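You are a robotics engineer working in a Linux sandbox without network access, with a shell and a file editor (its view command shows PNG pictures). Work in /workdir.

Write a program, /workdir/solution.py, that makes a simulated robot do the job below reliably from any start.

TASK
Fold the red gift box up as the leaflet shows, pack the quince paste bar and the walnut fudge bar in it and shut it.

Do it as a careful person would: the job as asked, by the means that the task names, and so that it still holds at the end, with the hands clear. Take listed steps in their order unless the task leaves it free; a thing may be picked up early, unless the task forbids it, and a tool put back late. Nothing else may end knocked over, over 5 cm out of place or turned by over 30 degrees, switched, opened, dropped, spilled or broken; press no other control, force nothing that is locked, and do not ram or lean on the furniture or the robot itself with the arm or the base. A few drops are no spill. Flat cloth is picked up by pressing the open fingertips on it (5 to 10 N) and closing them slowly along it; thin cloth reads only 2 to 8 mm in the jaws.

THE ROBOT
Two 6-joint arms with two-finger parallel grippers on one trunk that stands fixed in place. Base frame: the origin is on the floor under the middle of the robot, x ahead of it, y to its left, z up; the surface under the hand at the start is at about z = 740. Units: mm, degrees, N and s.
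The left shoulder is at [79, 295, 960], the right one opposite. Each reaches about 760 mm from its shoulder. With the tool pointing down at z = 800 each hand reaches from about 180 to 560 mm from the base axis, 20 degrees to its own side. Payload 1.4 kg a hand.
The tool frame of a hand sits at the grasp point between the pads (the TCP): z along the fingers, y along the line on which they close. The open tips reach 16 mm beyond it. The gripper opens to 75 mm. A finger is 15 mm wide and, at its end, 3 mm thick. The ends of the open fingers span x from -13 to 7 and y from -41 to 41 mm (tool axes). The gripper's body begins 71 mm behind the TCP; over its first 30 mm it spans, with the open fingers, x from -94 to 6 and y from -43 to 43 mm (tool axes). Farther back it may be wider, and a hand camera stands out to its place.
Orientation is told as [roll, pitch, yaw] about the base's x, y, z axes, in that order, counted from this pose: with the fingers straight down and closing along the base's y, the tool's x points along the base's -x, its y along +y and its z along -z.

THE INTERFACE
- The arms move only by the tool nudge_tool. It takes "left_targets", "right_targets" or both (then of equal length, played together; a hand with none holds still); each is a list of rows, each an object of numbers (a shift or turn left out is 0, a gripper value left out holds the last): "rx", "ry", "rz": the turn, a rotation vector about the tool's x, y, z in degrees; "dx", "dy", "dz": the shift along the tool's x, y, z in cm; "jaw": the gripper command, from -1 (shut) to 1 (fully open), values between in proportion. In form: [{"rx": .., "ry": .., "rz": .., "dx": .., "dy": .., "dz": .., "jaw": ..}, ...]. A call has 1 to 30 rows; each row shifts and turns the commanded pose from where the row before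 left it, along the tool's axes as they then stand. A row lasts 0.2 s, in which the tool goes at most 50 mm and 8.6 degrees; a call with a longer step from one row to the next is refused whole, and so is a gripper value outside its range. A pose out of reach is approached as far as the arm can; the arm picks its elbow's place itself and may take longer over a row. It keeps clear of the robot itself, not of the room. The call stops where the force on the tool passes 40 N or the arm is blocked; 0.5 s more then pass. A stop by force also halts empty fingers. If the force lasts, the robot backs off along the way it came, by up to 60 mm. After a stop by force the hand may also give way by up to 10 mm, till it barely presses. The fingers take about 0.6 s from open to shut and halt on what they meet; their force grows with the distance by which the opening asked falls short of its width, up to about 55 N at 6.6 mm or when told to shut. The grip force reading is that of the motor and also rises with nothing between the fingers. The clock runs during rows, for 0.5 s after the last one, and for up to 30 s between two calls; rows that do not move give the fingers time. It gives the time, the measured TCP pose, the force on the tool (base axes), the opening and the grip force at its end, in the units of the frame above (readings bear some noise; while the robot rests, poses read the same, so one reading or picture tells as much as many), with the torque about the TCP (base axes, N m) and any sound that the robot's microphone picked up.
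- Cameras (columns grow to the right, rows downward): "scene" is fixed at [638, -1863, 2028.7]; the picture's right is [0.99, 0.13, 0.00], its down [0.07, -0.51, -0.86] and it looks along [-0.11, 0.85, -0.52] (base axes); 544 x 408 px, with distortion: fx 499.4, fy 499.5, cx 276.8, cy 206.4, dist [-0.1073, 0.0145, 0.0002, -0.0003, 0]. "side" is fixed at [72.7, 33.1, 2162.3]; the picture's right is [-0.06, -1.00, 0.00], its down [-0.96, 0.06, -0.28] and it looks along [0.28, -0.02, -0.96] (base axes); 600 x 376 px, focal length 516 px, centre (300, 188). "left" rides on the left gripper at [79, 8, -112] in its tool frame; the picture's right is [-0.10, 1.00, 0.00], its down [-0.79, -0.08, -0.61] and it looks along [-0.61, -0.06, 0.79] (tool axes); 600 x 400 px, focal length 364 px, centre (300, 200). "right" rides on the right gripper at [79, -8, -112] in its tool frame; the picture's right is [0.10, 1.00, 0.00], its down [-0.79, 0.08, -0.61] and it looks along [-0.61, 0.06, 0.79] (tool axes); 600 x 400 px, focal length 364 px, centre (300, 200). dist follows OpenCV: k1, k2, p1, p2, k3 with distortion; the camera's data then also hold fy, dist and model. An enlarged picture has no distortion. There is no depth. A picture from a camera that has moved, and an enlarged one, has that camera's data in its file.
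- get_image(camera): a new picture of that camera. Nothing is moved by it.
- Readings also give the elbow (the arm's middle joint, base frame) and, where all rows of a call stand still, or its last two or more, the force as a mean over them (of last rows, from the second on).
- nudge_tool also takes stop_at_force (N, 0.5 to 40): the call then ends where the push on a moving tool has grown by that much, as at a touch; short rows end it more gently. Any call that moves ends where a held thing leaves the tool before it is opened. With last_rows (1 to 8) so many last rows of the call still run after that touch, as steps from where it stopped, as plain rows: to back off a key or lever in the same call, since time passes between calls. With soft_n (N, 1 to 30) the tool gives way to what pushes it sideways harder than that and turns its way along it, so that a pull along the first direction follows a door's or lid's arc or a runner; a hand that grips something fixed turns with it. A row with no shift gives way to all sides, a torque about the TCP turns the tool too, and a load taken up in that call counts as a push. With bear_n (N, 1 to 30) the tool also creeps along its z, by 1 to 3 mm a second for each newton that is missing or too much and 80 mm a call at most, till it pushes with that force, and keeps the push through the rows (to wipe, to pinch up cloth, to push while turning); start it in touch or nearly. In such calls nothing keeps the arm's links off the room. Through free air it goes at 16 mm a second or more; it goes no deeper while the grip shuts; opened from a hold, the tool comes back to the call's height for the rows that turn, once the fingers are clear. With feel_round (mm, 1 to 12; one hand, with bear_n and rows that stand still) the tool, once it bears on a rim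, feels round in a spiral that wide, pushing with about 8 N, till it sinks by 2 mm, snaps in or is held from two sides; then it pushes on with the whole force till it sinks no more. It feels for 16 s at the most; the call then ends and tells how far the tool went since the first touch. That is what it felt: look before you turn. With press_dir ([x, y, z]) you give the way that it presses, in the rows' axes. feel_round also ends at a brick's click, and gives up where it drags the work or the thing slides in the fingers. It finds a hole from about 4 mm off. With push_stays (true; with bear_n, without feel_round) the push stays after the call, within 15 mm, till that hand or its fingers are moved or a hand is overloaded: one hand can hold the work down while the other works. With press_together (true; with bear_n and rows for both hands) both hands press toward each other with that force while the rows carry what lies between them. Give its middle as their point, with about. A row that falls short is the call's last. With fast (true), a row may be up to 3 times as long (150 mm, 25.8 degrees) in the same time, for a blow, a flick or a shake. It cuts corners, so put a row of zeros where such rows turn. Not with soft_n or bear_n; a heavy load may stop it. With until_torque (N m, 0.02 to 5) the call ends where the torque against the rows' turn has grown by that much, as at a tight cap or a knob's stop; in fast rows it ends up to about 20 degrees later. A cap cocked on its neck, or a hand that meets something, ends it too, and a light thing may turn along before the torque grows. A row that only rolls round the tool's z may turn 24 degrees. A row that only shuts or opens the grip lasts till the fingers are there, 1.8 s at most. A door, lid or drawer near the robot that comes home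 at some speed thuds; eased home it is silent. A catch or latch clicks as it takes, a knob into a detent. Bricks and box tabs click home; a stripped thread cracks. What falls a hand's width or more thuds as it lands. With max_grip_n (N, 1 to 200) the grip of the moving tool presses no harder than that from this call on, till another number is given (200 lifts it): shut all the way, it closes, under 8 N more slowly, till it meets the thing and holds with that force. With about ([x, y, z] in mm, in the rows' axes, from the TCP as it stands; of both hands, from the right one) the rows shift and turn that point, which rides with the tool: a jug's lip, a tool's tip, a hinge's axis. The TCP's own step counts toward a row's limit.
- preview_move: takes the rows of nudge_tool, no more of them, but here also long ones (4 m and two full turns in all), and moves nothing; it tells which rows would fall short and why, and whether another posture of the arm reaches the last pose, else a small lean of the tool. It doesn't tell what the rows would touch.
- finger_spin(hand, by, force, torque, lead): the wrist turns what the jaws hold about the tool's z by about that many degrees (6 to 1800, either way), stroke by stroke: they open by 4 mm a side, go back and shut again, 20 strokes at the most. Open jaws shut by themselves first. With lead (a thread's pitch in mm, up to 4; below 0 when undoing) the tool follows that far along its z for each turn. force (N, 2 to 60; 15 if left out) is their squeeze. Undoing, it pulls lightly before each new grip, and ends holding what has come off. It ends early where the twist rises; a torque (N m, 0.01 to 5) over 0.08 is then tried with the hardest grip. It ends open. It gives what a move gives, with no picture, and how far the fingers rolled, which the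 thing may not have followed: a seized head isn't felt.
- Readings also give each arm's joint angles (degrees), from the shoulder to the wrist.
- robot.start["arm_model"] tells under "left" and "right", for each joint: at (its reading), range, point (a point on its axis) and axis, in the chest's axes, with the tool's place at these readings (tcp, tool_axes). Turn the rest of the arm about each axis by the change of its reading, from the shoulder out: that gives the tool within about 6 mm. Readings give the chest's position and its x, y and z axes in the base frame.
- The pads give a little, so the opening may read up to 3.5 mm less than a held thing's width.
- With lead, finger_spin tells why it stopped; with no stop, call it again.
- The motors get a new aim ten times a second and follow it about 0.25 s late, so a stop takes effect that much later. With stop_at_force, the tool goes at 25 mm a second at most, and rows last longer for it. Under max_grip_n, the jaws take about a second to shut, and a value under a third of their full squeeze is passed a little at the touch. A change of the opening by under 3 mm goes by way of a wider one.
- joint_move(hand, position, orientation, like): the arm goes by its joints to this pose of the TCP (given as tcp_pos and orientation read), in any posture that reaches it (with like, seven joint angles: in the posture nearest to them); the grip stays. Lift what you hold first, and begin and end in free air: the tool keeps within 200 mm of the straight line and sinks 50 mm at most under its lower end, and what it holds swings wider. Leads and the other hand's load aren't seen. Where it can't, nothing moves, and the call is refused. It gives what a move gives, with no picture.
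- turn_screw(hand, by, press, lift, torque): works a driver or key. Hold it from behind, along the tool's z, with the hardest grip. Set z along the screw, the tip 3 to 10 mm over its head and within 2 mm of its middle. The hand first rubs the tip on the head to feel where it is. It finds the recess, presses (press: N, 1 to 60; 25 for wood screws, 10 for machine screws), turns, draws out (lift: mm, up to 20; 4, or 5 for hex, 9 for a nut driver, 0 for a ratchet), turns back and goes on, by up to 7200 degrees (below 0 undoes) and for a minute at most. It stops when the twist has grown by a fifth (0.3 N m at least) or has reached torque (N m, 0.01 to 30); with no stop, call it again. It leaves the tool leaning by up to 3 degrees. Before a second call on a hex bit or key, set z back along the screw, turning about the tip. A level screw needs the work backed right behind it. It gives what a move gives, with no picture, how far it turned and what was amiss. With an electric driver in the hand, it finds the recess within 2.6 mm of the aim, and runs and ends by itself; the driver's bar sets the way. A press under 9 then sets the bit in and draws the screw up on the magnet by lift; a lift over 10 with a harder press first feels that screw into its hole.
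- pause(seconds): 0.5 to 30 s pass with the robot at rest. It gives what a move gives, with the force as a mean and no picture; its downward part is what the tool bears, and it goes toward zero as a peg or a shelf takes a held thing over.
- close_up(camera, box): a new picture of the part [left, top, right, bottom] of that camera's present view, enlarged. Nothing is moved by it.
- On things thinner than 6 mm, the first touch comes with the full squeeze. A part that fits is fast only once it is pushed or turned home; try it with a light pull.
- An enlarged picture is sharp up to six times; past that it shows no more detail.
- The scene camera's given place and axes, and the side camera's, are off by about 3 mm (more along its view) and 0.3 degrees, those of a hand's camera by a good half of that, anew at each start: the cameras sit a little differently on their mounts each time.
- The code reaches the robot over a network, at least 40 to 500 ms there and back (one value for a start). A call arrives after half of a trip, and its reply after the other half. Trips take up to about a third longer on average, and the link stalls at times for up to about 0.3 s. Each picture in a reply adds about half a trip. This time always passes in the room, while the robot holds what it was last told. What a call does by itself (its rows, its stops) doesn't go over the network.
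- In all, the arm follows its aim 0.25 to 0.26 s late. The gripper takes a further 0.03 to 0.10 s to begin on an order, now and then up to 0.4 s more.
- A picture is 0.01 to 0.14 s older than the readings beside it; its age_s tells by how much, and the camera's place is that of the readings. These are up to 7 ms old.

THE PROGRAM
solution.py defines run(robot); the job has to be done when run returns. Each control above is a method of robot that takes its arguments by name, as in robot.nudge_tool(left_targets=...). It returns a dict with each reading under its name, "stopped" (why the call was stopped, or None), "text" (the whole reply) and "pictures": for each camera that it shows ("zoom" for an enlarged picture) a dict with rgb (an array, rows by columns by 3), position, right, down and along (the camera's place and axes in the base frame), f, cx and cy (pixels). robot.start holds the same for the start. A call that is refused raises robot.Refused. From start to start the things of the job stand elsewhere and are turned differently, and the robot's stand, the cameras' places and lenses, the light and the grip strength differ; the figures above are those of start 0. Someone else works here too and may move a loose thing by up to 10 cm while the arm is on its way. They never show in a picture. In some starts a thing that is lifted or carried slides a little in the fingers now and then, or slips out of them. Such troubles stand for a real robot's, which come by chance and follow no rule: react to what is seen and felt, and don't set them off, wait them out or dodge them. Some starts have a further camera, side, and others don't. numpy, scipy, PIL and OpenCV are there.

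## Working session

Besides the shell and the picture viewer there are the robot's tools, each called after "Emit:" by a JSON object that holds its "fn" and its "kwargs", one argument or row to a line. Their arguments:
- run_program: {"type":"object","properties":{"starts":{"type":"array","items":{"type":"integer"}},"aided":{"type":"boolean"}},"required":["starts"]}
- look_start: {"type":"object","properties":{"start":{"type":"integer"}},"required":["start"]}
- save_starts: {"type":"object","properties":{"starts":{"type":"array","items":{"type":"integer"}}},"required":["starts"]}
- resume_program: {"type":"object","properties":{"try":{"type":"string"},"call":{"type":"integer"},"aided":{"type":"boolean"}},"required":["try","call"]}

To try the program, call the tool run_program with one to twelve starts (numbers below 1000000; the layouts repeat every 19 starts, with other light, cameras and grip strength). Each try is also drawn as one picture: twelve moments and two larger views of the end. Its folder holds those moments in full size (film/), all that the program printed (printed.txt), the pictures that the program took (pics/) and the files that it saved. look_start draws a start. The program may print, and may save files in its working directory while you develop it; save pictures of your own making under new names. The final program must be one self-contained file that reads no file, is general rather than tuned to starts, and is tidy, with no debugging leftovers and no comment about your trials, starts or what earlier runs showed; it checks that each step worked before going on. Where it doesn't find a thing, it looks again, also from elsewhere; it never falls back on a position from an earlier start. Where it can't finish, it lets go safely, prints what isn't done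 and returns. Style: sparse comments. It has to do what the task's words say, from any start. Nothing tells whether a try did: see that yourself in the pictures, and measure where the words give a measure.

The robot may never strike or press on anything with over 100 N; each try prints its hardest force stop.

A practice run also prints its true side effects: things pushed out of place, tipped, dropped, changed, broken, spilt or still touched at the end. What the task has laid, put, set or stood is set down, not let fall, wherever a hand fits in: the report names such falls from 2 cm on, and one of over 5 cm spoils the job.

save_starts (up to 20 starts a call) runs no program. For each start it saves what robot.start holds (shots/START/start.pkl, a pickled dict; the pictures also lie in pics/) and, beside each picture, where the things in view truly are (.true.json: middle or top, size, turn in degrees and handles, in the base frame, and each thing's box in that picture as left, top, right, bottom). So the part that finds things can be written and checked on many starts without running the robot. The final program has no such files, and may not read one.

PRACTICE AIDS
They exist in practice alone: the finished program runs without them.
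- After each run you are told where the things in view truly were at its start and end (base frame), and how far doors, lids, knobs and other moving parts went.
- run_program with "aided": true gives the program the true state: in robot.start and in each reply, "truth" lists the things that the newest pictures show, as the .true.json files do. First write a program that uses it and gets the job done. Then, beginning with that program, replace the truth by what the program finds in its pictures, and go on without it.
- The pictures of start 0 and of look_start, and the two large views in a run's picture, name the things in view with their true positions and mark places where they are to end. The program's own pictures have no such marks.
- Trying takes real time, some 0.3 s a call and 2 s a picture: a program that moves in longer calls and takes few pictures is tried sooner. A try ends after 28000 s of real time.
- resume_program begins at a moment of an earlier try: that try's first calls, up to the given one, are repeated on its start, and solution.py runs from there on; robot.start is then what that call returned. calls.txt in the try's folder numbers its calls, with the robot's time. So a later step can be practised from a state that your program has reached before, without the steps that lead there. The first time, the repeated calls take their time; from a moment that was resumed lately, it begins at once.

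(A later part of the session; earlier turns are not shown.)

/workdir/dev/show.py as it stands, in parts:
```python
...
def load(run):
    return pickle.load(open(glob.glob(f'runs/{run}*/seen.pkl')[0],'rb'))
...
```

View /workdir/runs/083_start14/film.png

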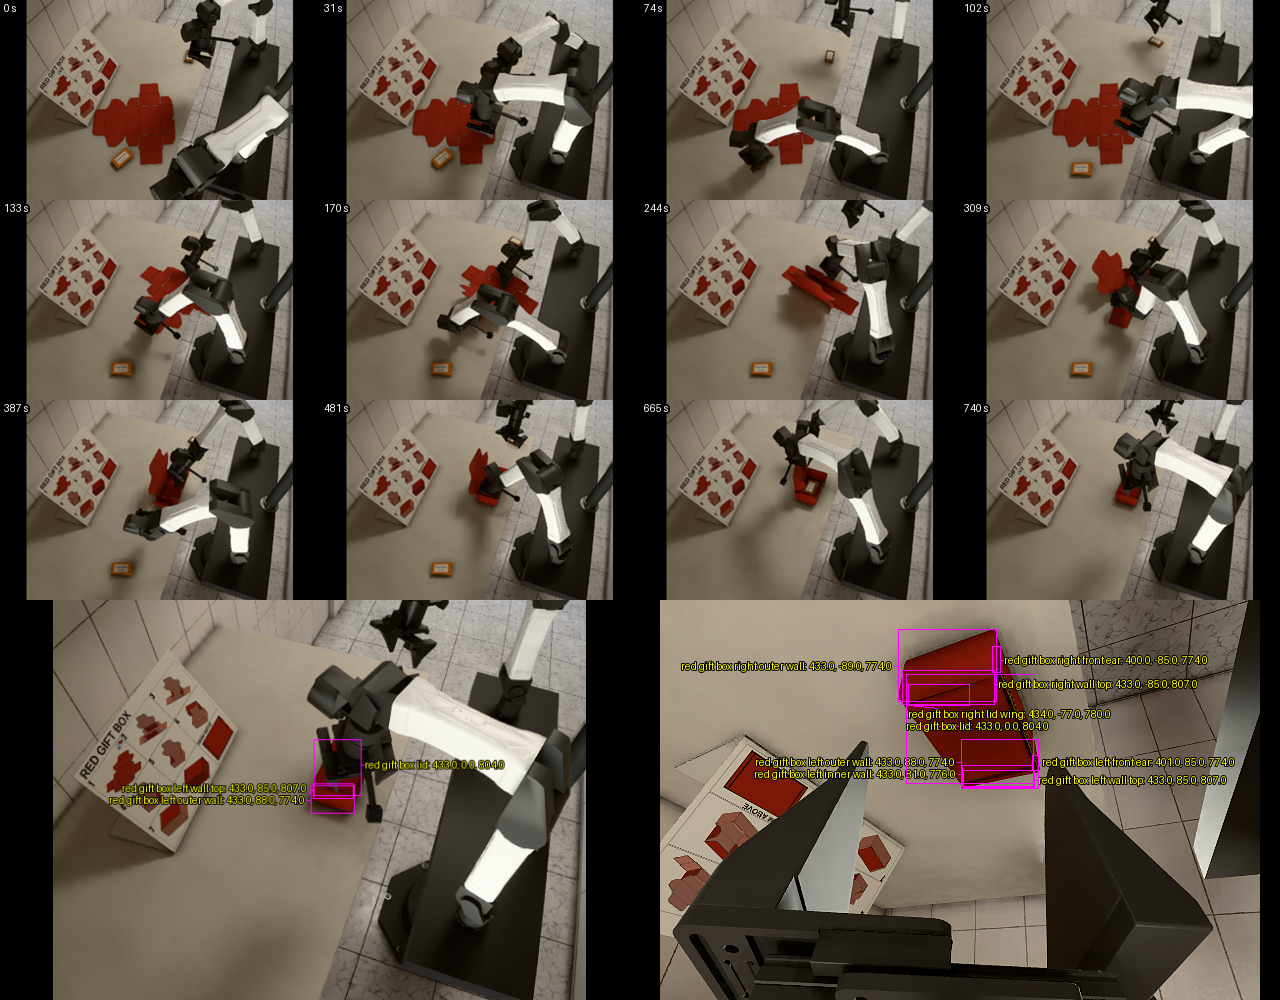

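```bash
cd /workdir; for s in 25 26 21 27 14; do echo "== $s"; sed -n '/MARK rollR/,/MARK packed/p' runs/083_start$s/printed.txt | sed -E 's/ (fear.|bear.|wing.|outer.|top.|inner.)=[-0-9.]+//g' | cut -c1-150 | head -19; done
```

```text
== 25
MARK rollR 190 t 467.0 real 878
see 194 tuck=-1.0 box 417,2,741 -85 0
bar quince paste bar [643.0, 390.0, 749.0] -72.0
coaxed l 198 tip (-400 258 55) err (0 3 15) F (0 2 -2) w0.1 | front=86 back=85 tuck=-1.0 box 417,2,741 -85 0
bar quince paste bar [607.0, 372.0, 749.0] -47.0
bar quince paste bar [607.0, 372.0, 749.0] -47.0
over bar l 204 tip (-351 217 28) err (-1 4 4) F (1 -7 -1) w75.1 | front=86 tuck=-1.0 box 417,2,741 -85 0
gripped l 206 tip (-352 221 6) err (0 0 4) F (2 -6 3) w51.7 | front=86 tuck=-1.0 box 417,2,741 -85 0
== lean left 2 [607. 372. 855.]
over box l 210 tip (-117 116 76) err (9 2 14) F (0 0 -1) w51.7 | front=86 back=85 lid=1.9 tuck=-0.9 box 390,-155,742 -53 0
down l 211 tip (-114 142 5) err (13 -1 8) F (-2 0 6) w51.7 | front=86 back=85 lid=1.1 tuck=-0.9 box 385,-167,741 -47 0
Starting over: stopped in row 4 (left hand): the force on the tool passed its limit at 40 N (the readings are from after the stop); the commanded pose
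== lean right 2 [ 330. -210. 1069.]
== lean right 4 [ 327. -215. 1085.]
== lean right 4 [ 327. -215. 1085.]
see 221 front=86 lid=1.1 tuck=-0.9 box 385,-168,741 -46 0
bar quince paste bar [414.0, 16.0, 749.0] -84.0
bar quince paste bar [414.0, 16.0, 749.0] -84.0
over bar l 227 tip (-108 154 35) err (2 2 -3) F (-5 -1 1) w74.8 | front=86 back=85 lid=1.4 tuck=-0.9 box 382,-170,741 -44 0
== 26
MARK rollR 210 t 502.6 real 955
see 214 tuck=-0.7 box 419,-1,741 -92 0
bar quince paste bar [561.0, 396.0, 749.0] -19.0
over bar l 218 tip (-403 130 40) err (1 -2 -8) F (1 -7 0) w74.8 | tuck=-0.7 front=86 box 419,-1,741 -92 0
gripped l 220 tip (-402 132 15) err (0 -4 -5) F (0 0 4) w51.5 | tuck=-0.7 front=86 box 419,-1,741 -92 0
over box l 224 tip (0 1 92) err (0 1 -2) F (-3 -4 -2) w51.5 | tuck=-0.7 front=86 back=86 box 419,-1,741 -92 0
down l 225 tip (21 25 43) err (-19 -28 -30) F (-1 -1 3) w51.5 | front=86 back=86 lid=2.9 box 424,1,747 -95 6
packed l 227 tip (-126 -55 157) err (2 2 -2) F (2 4 1) w58.8 | tuck=-1.2 front=86 back=85 lid=-1.2 box 426,2,741 -96 0
see 230 tuck=-1.2 box 426,2,741 -96 0
bar walnut fudge bar [506.0, -418.0, 749.0] -16.0
over bar r 234 tip (408 119 27) err (2 4 5) F (0 -1 -3) w74.8 | tuck=-1.2 front=86 lid=-1.2 box 426,2,741 -96 0
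gripped r 236 tip (408 124 10) err (1 -1 0) F (-1 -3 3) w51.6 | tuck=-1.2 front=86 lid=-1.2 box 426,2,741 -96 0
over box r 240 tip (3 -1 86) err (-3 3 4) F (0 0 -4) w51.5 | front=86 back=85 lid=-1.2 box 426,2,741 -96 0
down r 241 tip (-9 12 42) err (9 -10 -11) F (1 0 2) w51.5 | front=86 back=85 lid=-1.7 box 426,2,742 -96 0
packed r 243 tip (132 -41 157) err (-2 3 -2) F (-2 4 -1) w59.0 | tuck=-1.2 front=86 back=85 lid=-1.5 box 426,2,741 -96 0
see 246 tuck=-1.2 box 426,2,741 -96 0
MARK packed 246 t 566.6 real 1058
== 21
MARK rollR 203 t 491.4 real 875
see 207 tuck=-0.7 box 423,-2,741 -93 0
bar quince paste bar [505.0, 424.0, 749.0] 15.0
over bar l 211 tip (-428 54 29) err (-2 5 3) F (1 -2 -2) w75.2 | tuck=-0.7 front=87 box 423,-2,741 -93 0
gripped l 213 tip (-429 59 11) err (-1 1 -1) F (0 0 4) w51.5 | tuck=-0.7 front=87 box 423,-2,741 -93 0
over box l 217 tip (2 5 90) err (-2 -3 0) F (-2 -2 -3) w51.5 | back=86 tuck=-0.7 front=87 box 423,-2,741 -93 0
down l 218 tip (23 24 46) err (-18 -30 -33) F (-1 -2 3) w51.5 | back=86 lid=3 front=87 box 432,2,746 -98 5
Starting over: stopped in row 4 (left hand): the arm was blocked (hand on something outside); the commanded pose is now the measured one
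== lean right 2 [ 332. -224. 1077.]
== lean right 2 [ 332. -224. 1077.]
see 228 box 434,2,741 -99 0
bar quince paste bar [457.0, -24.0, 752.0] -99.0
bar quince paste bar [408.0, -129.0, 752.0] -117.0
bar quince paste bar [378.0, -169.0, 752.0] -126.0
bar quince paste bar [348.0, -207.0, 752.0] -122.0
Starting over: left hand out of reach, approached as far as the arm can: row 4 (row 4: the arm would meet the other arm; short by 5.0 mm and 0.0 degre
== lean right 2 [ 333. -221. 1074.]
== lean right 2 [ 333. -221. 1074.]
see 246 back=86 lid=-0.8 tuck=-0.8 front=87 box 312,-232,741 -116 0
== 27
MARK rollR 193 t 515.4 real 986
see 197 tuck=-0.9 box 434,3,741 -88 0
bar quince paste bar [347.0, 443.0, 749.0] 88.0
over bar l 200 tip (-442 -72 31) err (-1 1 1) F (1 0 2) w75.0 | lid=-2.9 tuck=-0.9 back=85 front=85 box 434,3,741 -88 0
gripped l 202 tip (-442 -72 10) err (-1 0 0) F (1 -1 4) w51.8 | lid=-2.9 tuck=-0.9 back=85 front=85 box 434,3,741 -88 0
over box l 206 tip (-2 1 85) err (2 1 5) F (3 4 -2) w51.8 | lid=-2.9 back=85 front=85 box 434,3,741 -88 0
down l 207 tip (0 3 15) err (0 -1 -3) F (1 0 1) w51.8 | back=85 front=85 box 434,3,743 -88 1
packed l 209 tip (-132 -41 156) err (2 3 -1) F (2 4 -1) w59.4 | lid=-4 tuck=-1.1 back=85 front=85 box 434,3,741 -88 0
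see 212 tuck=-1.1 box 434,3,741 -88 0
bar walnut fudge bar [284.0, -345.0, 749.0] 162.0
over bar r 216 tip (340 -166 34) err (2 4 -2) F (-1 1 -3) w75.1 | lid=-4 tuck=-1.1 box 434,3,741 -88 0
gripped r 218 tip (342 -164 9) err (1 2 1) F (-1 0 4) w56.7 | lid=-4 tuck=-1.1 box 434,3,741 -88 0
Starting over: the walnut fudge bar is not in the fingers
== lean left 2 [ 341.  226. 1095.]
== lean left 2 [ 341.  226. 1095.]
see 227 tuck=-1.1 box 434,3,741 -88 0
bar walnut fudge bar [287.0, -345.0, 749.0] 153.0
over bar r 231 tip (343 -159 35) err (0 0 -3) F (-2 0 -2) w72.4 | lid=-4 tuck=-1.1 box 434,3,741 -88 0
gripped r 233 tip (343 -159 10) err (0 0 0) F (0 2 3) w51.7 | lid=-4 tuck=-1.1 box 434,3,741 -88 0
== 14
MARK rollR 199 t 509.1 real 885
see 203 tuck=-1.0 box 430,1,741 -89 0
bar quince paste bar [498.0, 478.0, 749.0] -158.0
over bar l 207 tip (-474 73 32) err (-2 4 0) F (1 -5 1) w74.8 | front=86 back=85 lid=-6 tuck=-1.0 box 430,1,741 -89 0
gripped l 209 tip (-469 85 21) err (-7 -8 -11) F (0 1 8) w0.0 | front=86 back=85 lid=-6 tuck=-1.0 box 430,1,741 -89 0
Starting over: the quince paste bar is not in the fingers
see 218 tuck=-1.0 box 430,1,741 -89 0
bar quince paste bar [471.0, 426.0, 749.0] -152.0
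bar quince paste bar [471.0, 426.0, 749.0] -152.0
over bar l 224 tip (-423 51 37) err (-2 -2 -5) F (2 -5 1) w74.8 | front=86 lid=-6 tuck=-1.0 box 430,1,741 -89 0
gripped l 226 tip (-423 51 11) err (-2 -2 -1) F (1 1 2) w51.7 | front=86 lid=-6 tuck=-1.0 box 430,1,741 -89 0
over box l 230 tip (-1 -2 86) err (1 4 4) F (2 1 -3) w51.7 | front=86 back=85 lid=-6 box 430,1,741 -89 0
down l 231 tip (3 2 17) err (-3 0 -4) F (0 0 1) w51.7 | front=86 back=85 box 430,1,742 -89 0
packed l 233 tip (-129 -41 159) err (-1 3 -4) F (2 4 1) w59.2 | front=86 back=85 lid=-7 tuck=-1.0 box 430,1,741 -89 0
see 236 tuck=-1.0 box 430,1,741 -89 0
bar walnut fudge bar [407.0, -410.0, 749.0] 163.0
over bar r 240 tip (409 -36 31) err (1 6 1) F (1 -1 -2) w75.0 | lid=-7 tuck=-1.0 box 430,1,741 -89 0
gripped r 242 tip (410 -31 12) err (0 1 -2) F (1 1 4) w51.4 | lid=-7 tuck=-1.0 box 430,1,741 -89 0
over box r 246 tip (0 1 92) err (0 1 -2) F (5 -5 -3) w51.4 | front=86 back=85 lid=-7 box 430,1,741 -89 0
```

```bash
cd /workdir; python3 - <<'P'
import pickle,numpy as np
for s,ns in ((26,(220,222,223,224,225,226)),(21,(213,216,217,218,219)),(14,(230,231)),(26,(240,241))):
    L=pickle.load(open(f'runs/083_start{s}/log.pkl','rb'))
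    for n in ns:
        name,k,r=L[n]; h='left' if 'left_targets' in k else 'right'
        print(s,n,h,len(k[h+'_targets']),r[h+'_joint angles'],r[h+'_tcp_pos'],r[h+'_orientation'],r[h+'_wrist_force'],r[h+'_wrist_torque'],[ (t['centre'],t['yaw'],t.get('tilt')) for t in r['truth'] if 'quince' in t['name']],(r['stopped'] or '')[:60])
L=pickle.load(open(f'runs/083_start26/log.pkl','rb')); print(L[225][2]['text'][:900])
P
ls runs/083_start26/film runs/083_start26/pics | tail -22; grep -n -E "^22[0-9] " runs/083_start26/calls.txt
```

```text
26 220 left 8 [-10.7, 56.4, 0.0, 68.1, 38.3, 84.1, -28.9] [560.9, 399.1, 775.0] [3.5, -17.9, -19.6] [-0.3, -0.2, 4.4] [0.06, 0.08, 0.0] [([561.0, 395.0, 749.0], -19.0, 0)] 
26 222 left 14 [27.7, 24.4, 0.0, 99.3, 47.1, 77.1, -64.5] [402.8, 121.5, 869.6] [2.9, -15.5, -93.7] [3.0, -1.8, -1.1] [0.02, 0.06, 0.05] [([402.0, 129.0, 843.0], -93.0, 1)] 
26 223 left 8 [41.3, 43.2, 0.0, 74.9, 49.1, 79.6, -49.4] [415.7, -9.0, 845.9] [3.2, -16.1, -92.4] [0.2, 0.2, 0.0] [-0.02, 0.05, -0.05] [([417.0, 3.0, 818.0], -92.0, 1)] 
26 224 left 2 [41.1, 43.0, 0.0, 73.1, 50.9, 79.5, -50.2] [418.6, -9.4, 855.0] [3.5, -16.2, -93.0] [-4.3, 3.0, -1.9] [-0.02, -0.01, 0.08] [([420.0, 1.0, 827.0], -92.0, 1)] 
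26 225 left 9 [41.1, 46.8, 0.0, 79.3, 32.8, 79.6, -50.1] [444.3, -31.4, 807.5] [10.4, -21.2, -95.1] [-1.0, 1.0, 2.8] [-0.19, -0.25, -0.04] [([452.0, -19.0, 780.0], -92.0, 8)] 
26 226 left 5 [41.2, 48.9, 0.0, 80.3, 33.8, 79.5, -50.1] [431.4, -20.9, 784.0] [6.8, -18.7, -93.9] [-0.8, 2.3, 4.6] [0.0, -0.09, 0.0] [([450.0, -20.0, 753.0], -96.0, 1)] 
21 213 left 8 [-15.6, 48.1, 0.0, 85.7, 30.4, 87.7, -9.8] [502.0, 423.8, 767.2] [0.5, -16.0, 5.3] [-0.4, -0.2, 4.2] [0.06, 0.09, 0.02] [([505.0, 422.0, 749.0], 15.0, 0)] 
21 216 left 8 [39.5, 47.4, 0.0, 68.4, 54.9, 76.7, -60.5] [429.5, -5.6, 841.5] [1.8, -16.1, -101.3] [-1.7, 1.1, 0.0] [0.0, 0.03, -0.02] [([424.0, 2.0, 822.0], -92.0, 1)] 
21 217 left 2 [39.5, 47.3, 0.0, 66.9, 55.6, 76.2, -62.2] [433.6, -9.9, 848.8] [2.9, -16.9, -103.3] [-1.7, 1.6, -3.0] [0.0, -0.04, 0.05] [([429.0, -2.0, 828.0], -93.0, 1)] 
21 218 left 9 [39.4, 50.0, 0.0, 73.7, 38.2, 76.0, -62.2] [456.7, -29.7, 805.1] [10.3, -20.4, -105.7] [-2.0, 1.2, 2.7] [-0.17, -0.27, 0.07] [([456.0, -23.0, 786.0], -94.0, 9)] 
21 219 left 5 [39.3, 51.7, 0.0, 74.3, 39.2, 76.1, -62.0] [448.1, -20.7, 786.5] [7.1, -19.0, -104.3] [0.9, 0.2, -1.0] [0.04, 0.03, 0.0] [([456.0, -24.0, 755.0], -99.0, 5)] stopped in row 4 (left hand): the arm was blocked (hand on s
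14 230 left 2 [37.9, 51.8, 0.0, 60.5, 62.9, 79.2, -51.2] [432.4, 13.2, 840.8] [-3.0, -11.4, -89.3] [1.4, -2.0, -3.4] [0.04, -0.02, 0.07] [([426.0, 2.0, 823.0], 92.0, 1)] 
14 231 left 9 [38.1, 56.5, 0.0, 67.8, 49.2, 79.1, -51.2] [436.2, 8.1, 771.7] [-1.8, -12.5, -89.7] [0.2, -0.2, 1.3] [0.1, 0.01, 0.04] [([432.0, -3.0, 755.0], 92.0, 1)] 
26 240 right 2 [39.1, 47.6, 0.0, 67.2, 55.8, 79.6, -43.1] [424.5, -2.5, 844.9] [1.1, -13.9, 82.9] [0.0, -0.5, -3.5] [0.02, 0.01, -0.03] [([450.0, -20.0, 752.0], -96.0, 0)] 
26 241 right 8 [39.4, 50.2, 0.0, 72.9, 42.9, 79.7, -42.9] [437.6, 9.8, 801.5] [-2.3, -17.1, 83.8] [0.1, -0.9, 1.7] [0.04, -0.01, 0.02] [([450.0, -20.0, 753.0], -96.0, 0)] 
time_s: 530.4
left_tcp_pos: [444.3, -31.4, 807.5]
left_orientation: [10.4, -21.2, -95.1]
left_wrist_force: [-1.0, 1.0, 2.8]
left_wrist_torque: [-0.19, -0.25, -0.04]
left_width: 51.5
left_grip_force: 20.8
left_joint angles: [41.1, 46.8, 0.0, 79.3, 32.8, 79.6, -50.1]
left_elbow: [217.6, 159.7, 1142.8]
right_tcp_pos: [338.9, -209.0, 1026.8]
right_orientation: [0.8, -19.7, 58.6]
right_wrist_force: [-0.3, 0.5, -1.0]
right_wrist_torque: [-0.05, -0.05, 0.02]
right_width: 74.8
right_grip_force: 0.1
right_joint angles: [15.8, -0.5, 0.0, 93.8, 72.5, 76.1, -41.2]
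right_elbow: [75.4, -294.9, 1223.5]
left joints allow a turn about the tool's z of: [60.0, -170.0]
the left forearm leant on something, up to 8 N
chest position: [-0.2, -0.1, 960.0]
chest axes: [[1.0, 0.0, 0.0001], [0.0, 1.0, 0.0], [-0.0001, 0.0, 1.0]]
321_right.json
321_right.png
331_left.json
331_left.png
332_right.json
332_right.png
342_left.json
342_left.png
343_right.json
343_right.png
353_left.json
353_left.png
354_right.json
354_right.png
363_left.json
363_left.png
364_right.json
364_right.png
374_left.json
374_left.png
375_right.json
375_right.png
220:220 519.1 s nudge_tool
221:221 521.2 s nudge_tool
222:222 524.7 s nudge_tool
223:223 527.0 s nudge_tool
224:224 528.0 s nudge_tool
225:225 530.4 s nudge_tool
226:226 532.2 s nudge_tool
227:227 535.5 s nudge_tool
228:228 537.5 s nudge_tool
229:229 537.6 s get_image
```

```bash
cd /workdir; ls; wc -l dev/*.py | tail -60; cat mk.sh
```

```text
dev
dryall.sh
look_truth.py
mk.sh
pics
pr.sh
runs
shots
solution.py
start0
     2 dev/e33.py
    14 dev/e34.py
    18 dev/e35.py
     6 dev/e36.py
    48 dev/e4.py
    22 dev/e5.py
    12 dev/e6.py
    28 dev/e7.py
    22 dev/e8.py
    34 dev/e9.py
   103 dev/exp.py
    65 dev/geo.py
   316 dev/job.py
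   165 dev/job2.py
   198 dev/job3.py
   159 dev/job_old1.py
    82 dev/kin.py
    13 dev/lib.py
    13 dev/log.py
    45 dev/plan.py
    20 dev/rect.py
    21 dev/sheet.py
    29 dev/show.py
     4 dev/sub.py
    13 dev/t1.py
    23 dev/t10.py
    19 dev/t11.py
    19 dev/t12.py
     5 dev/t13.py
    11 dev/t14.py
    11 dev/t15.py
    20 dev/t16.py
     9 dev/t17.py
    19 dev/t18.py
    22 dev/t19.py
    24 dev/t2.py
     9 dev/t20.py
    21 dev/t21.py
    13 dev/t22.py
    20 dev/t23.py
    20 dev/t23b.py
    25 dev/t23c.py
    20 dev/t24.py
    10 dev/t25.py
    14 dev/t26.py
     5 dev/t27.py
    17 dev/t28.py
    27 dev/t29.py
    12 dev/t3.py
    14 dev/t30.py
    11 dev/t31.py
    55 dev/t4.py
    13 dev/t40.py
    31 dev/t5.py
    21 dev/t6.py
     9 dev/t7.py
    13 dev/t8.py
    12 dev/t9.py
   149 dev/vis.py
  3580 total
# mk.sh eN START [RUN MARK]
python3 - "$@" <<'P'
import sys,glob,base64,zlib,pickle
a=sys.argv[1:]; st=''
if len(a)>2:
    f=glob.glob(f'runs/{int(a[2]):03d}_start{a[1]}/mark_{a[3]}.pkl')[0]; b=open(f,'rb').read(); st=base64.b64encode(zlib.compress(b)).decode(); print('resume',f.split('/')[1],'call',pickle.loads(b)['n'])
open('solution.py','w').write(f'STATE={st!r}\n'+''.join(open(f'dev/{n}.py').read() for n in ('log','kin','boxm','vis','arm','plan','job','job2','job3','exp',a[0])))
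P
python3 dev/dry.py $2 2>&1 | uniq | tail -${TAIL:-30}
```

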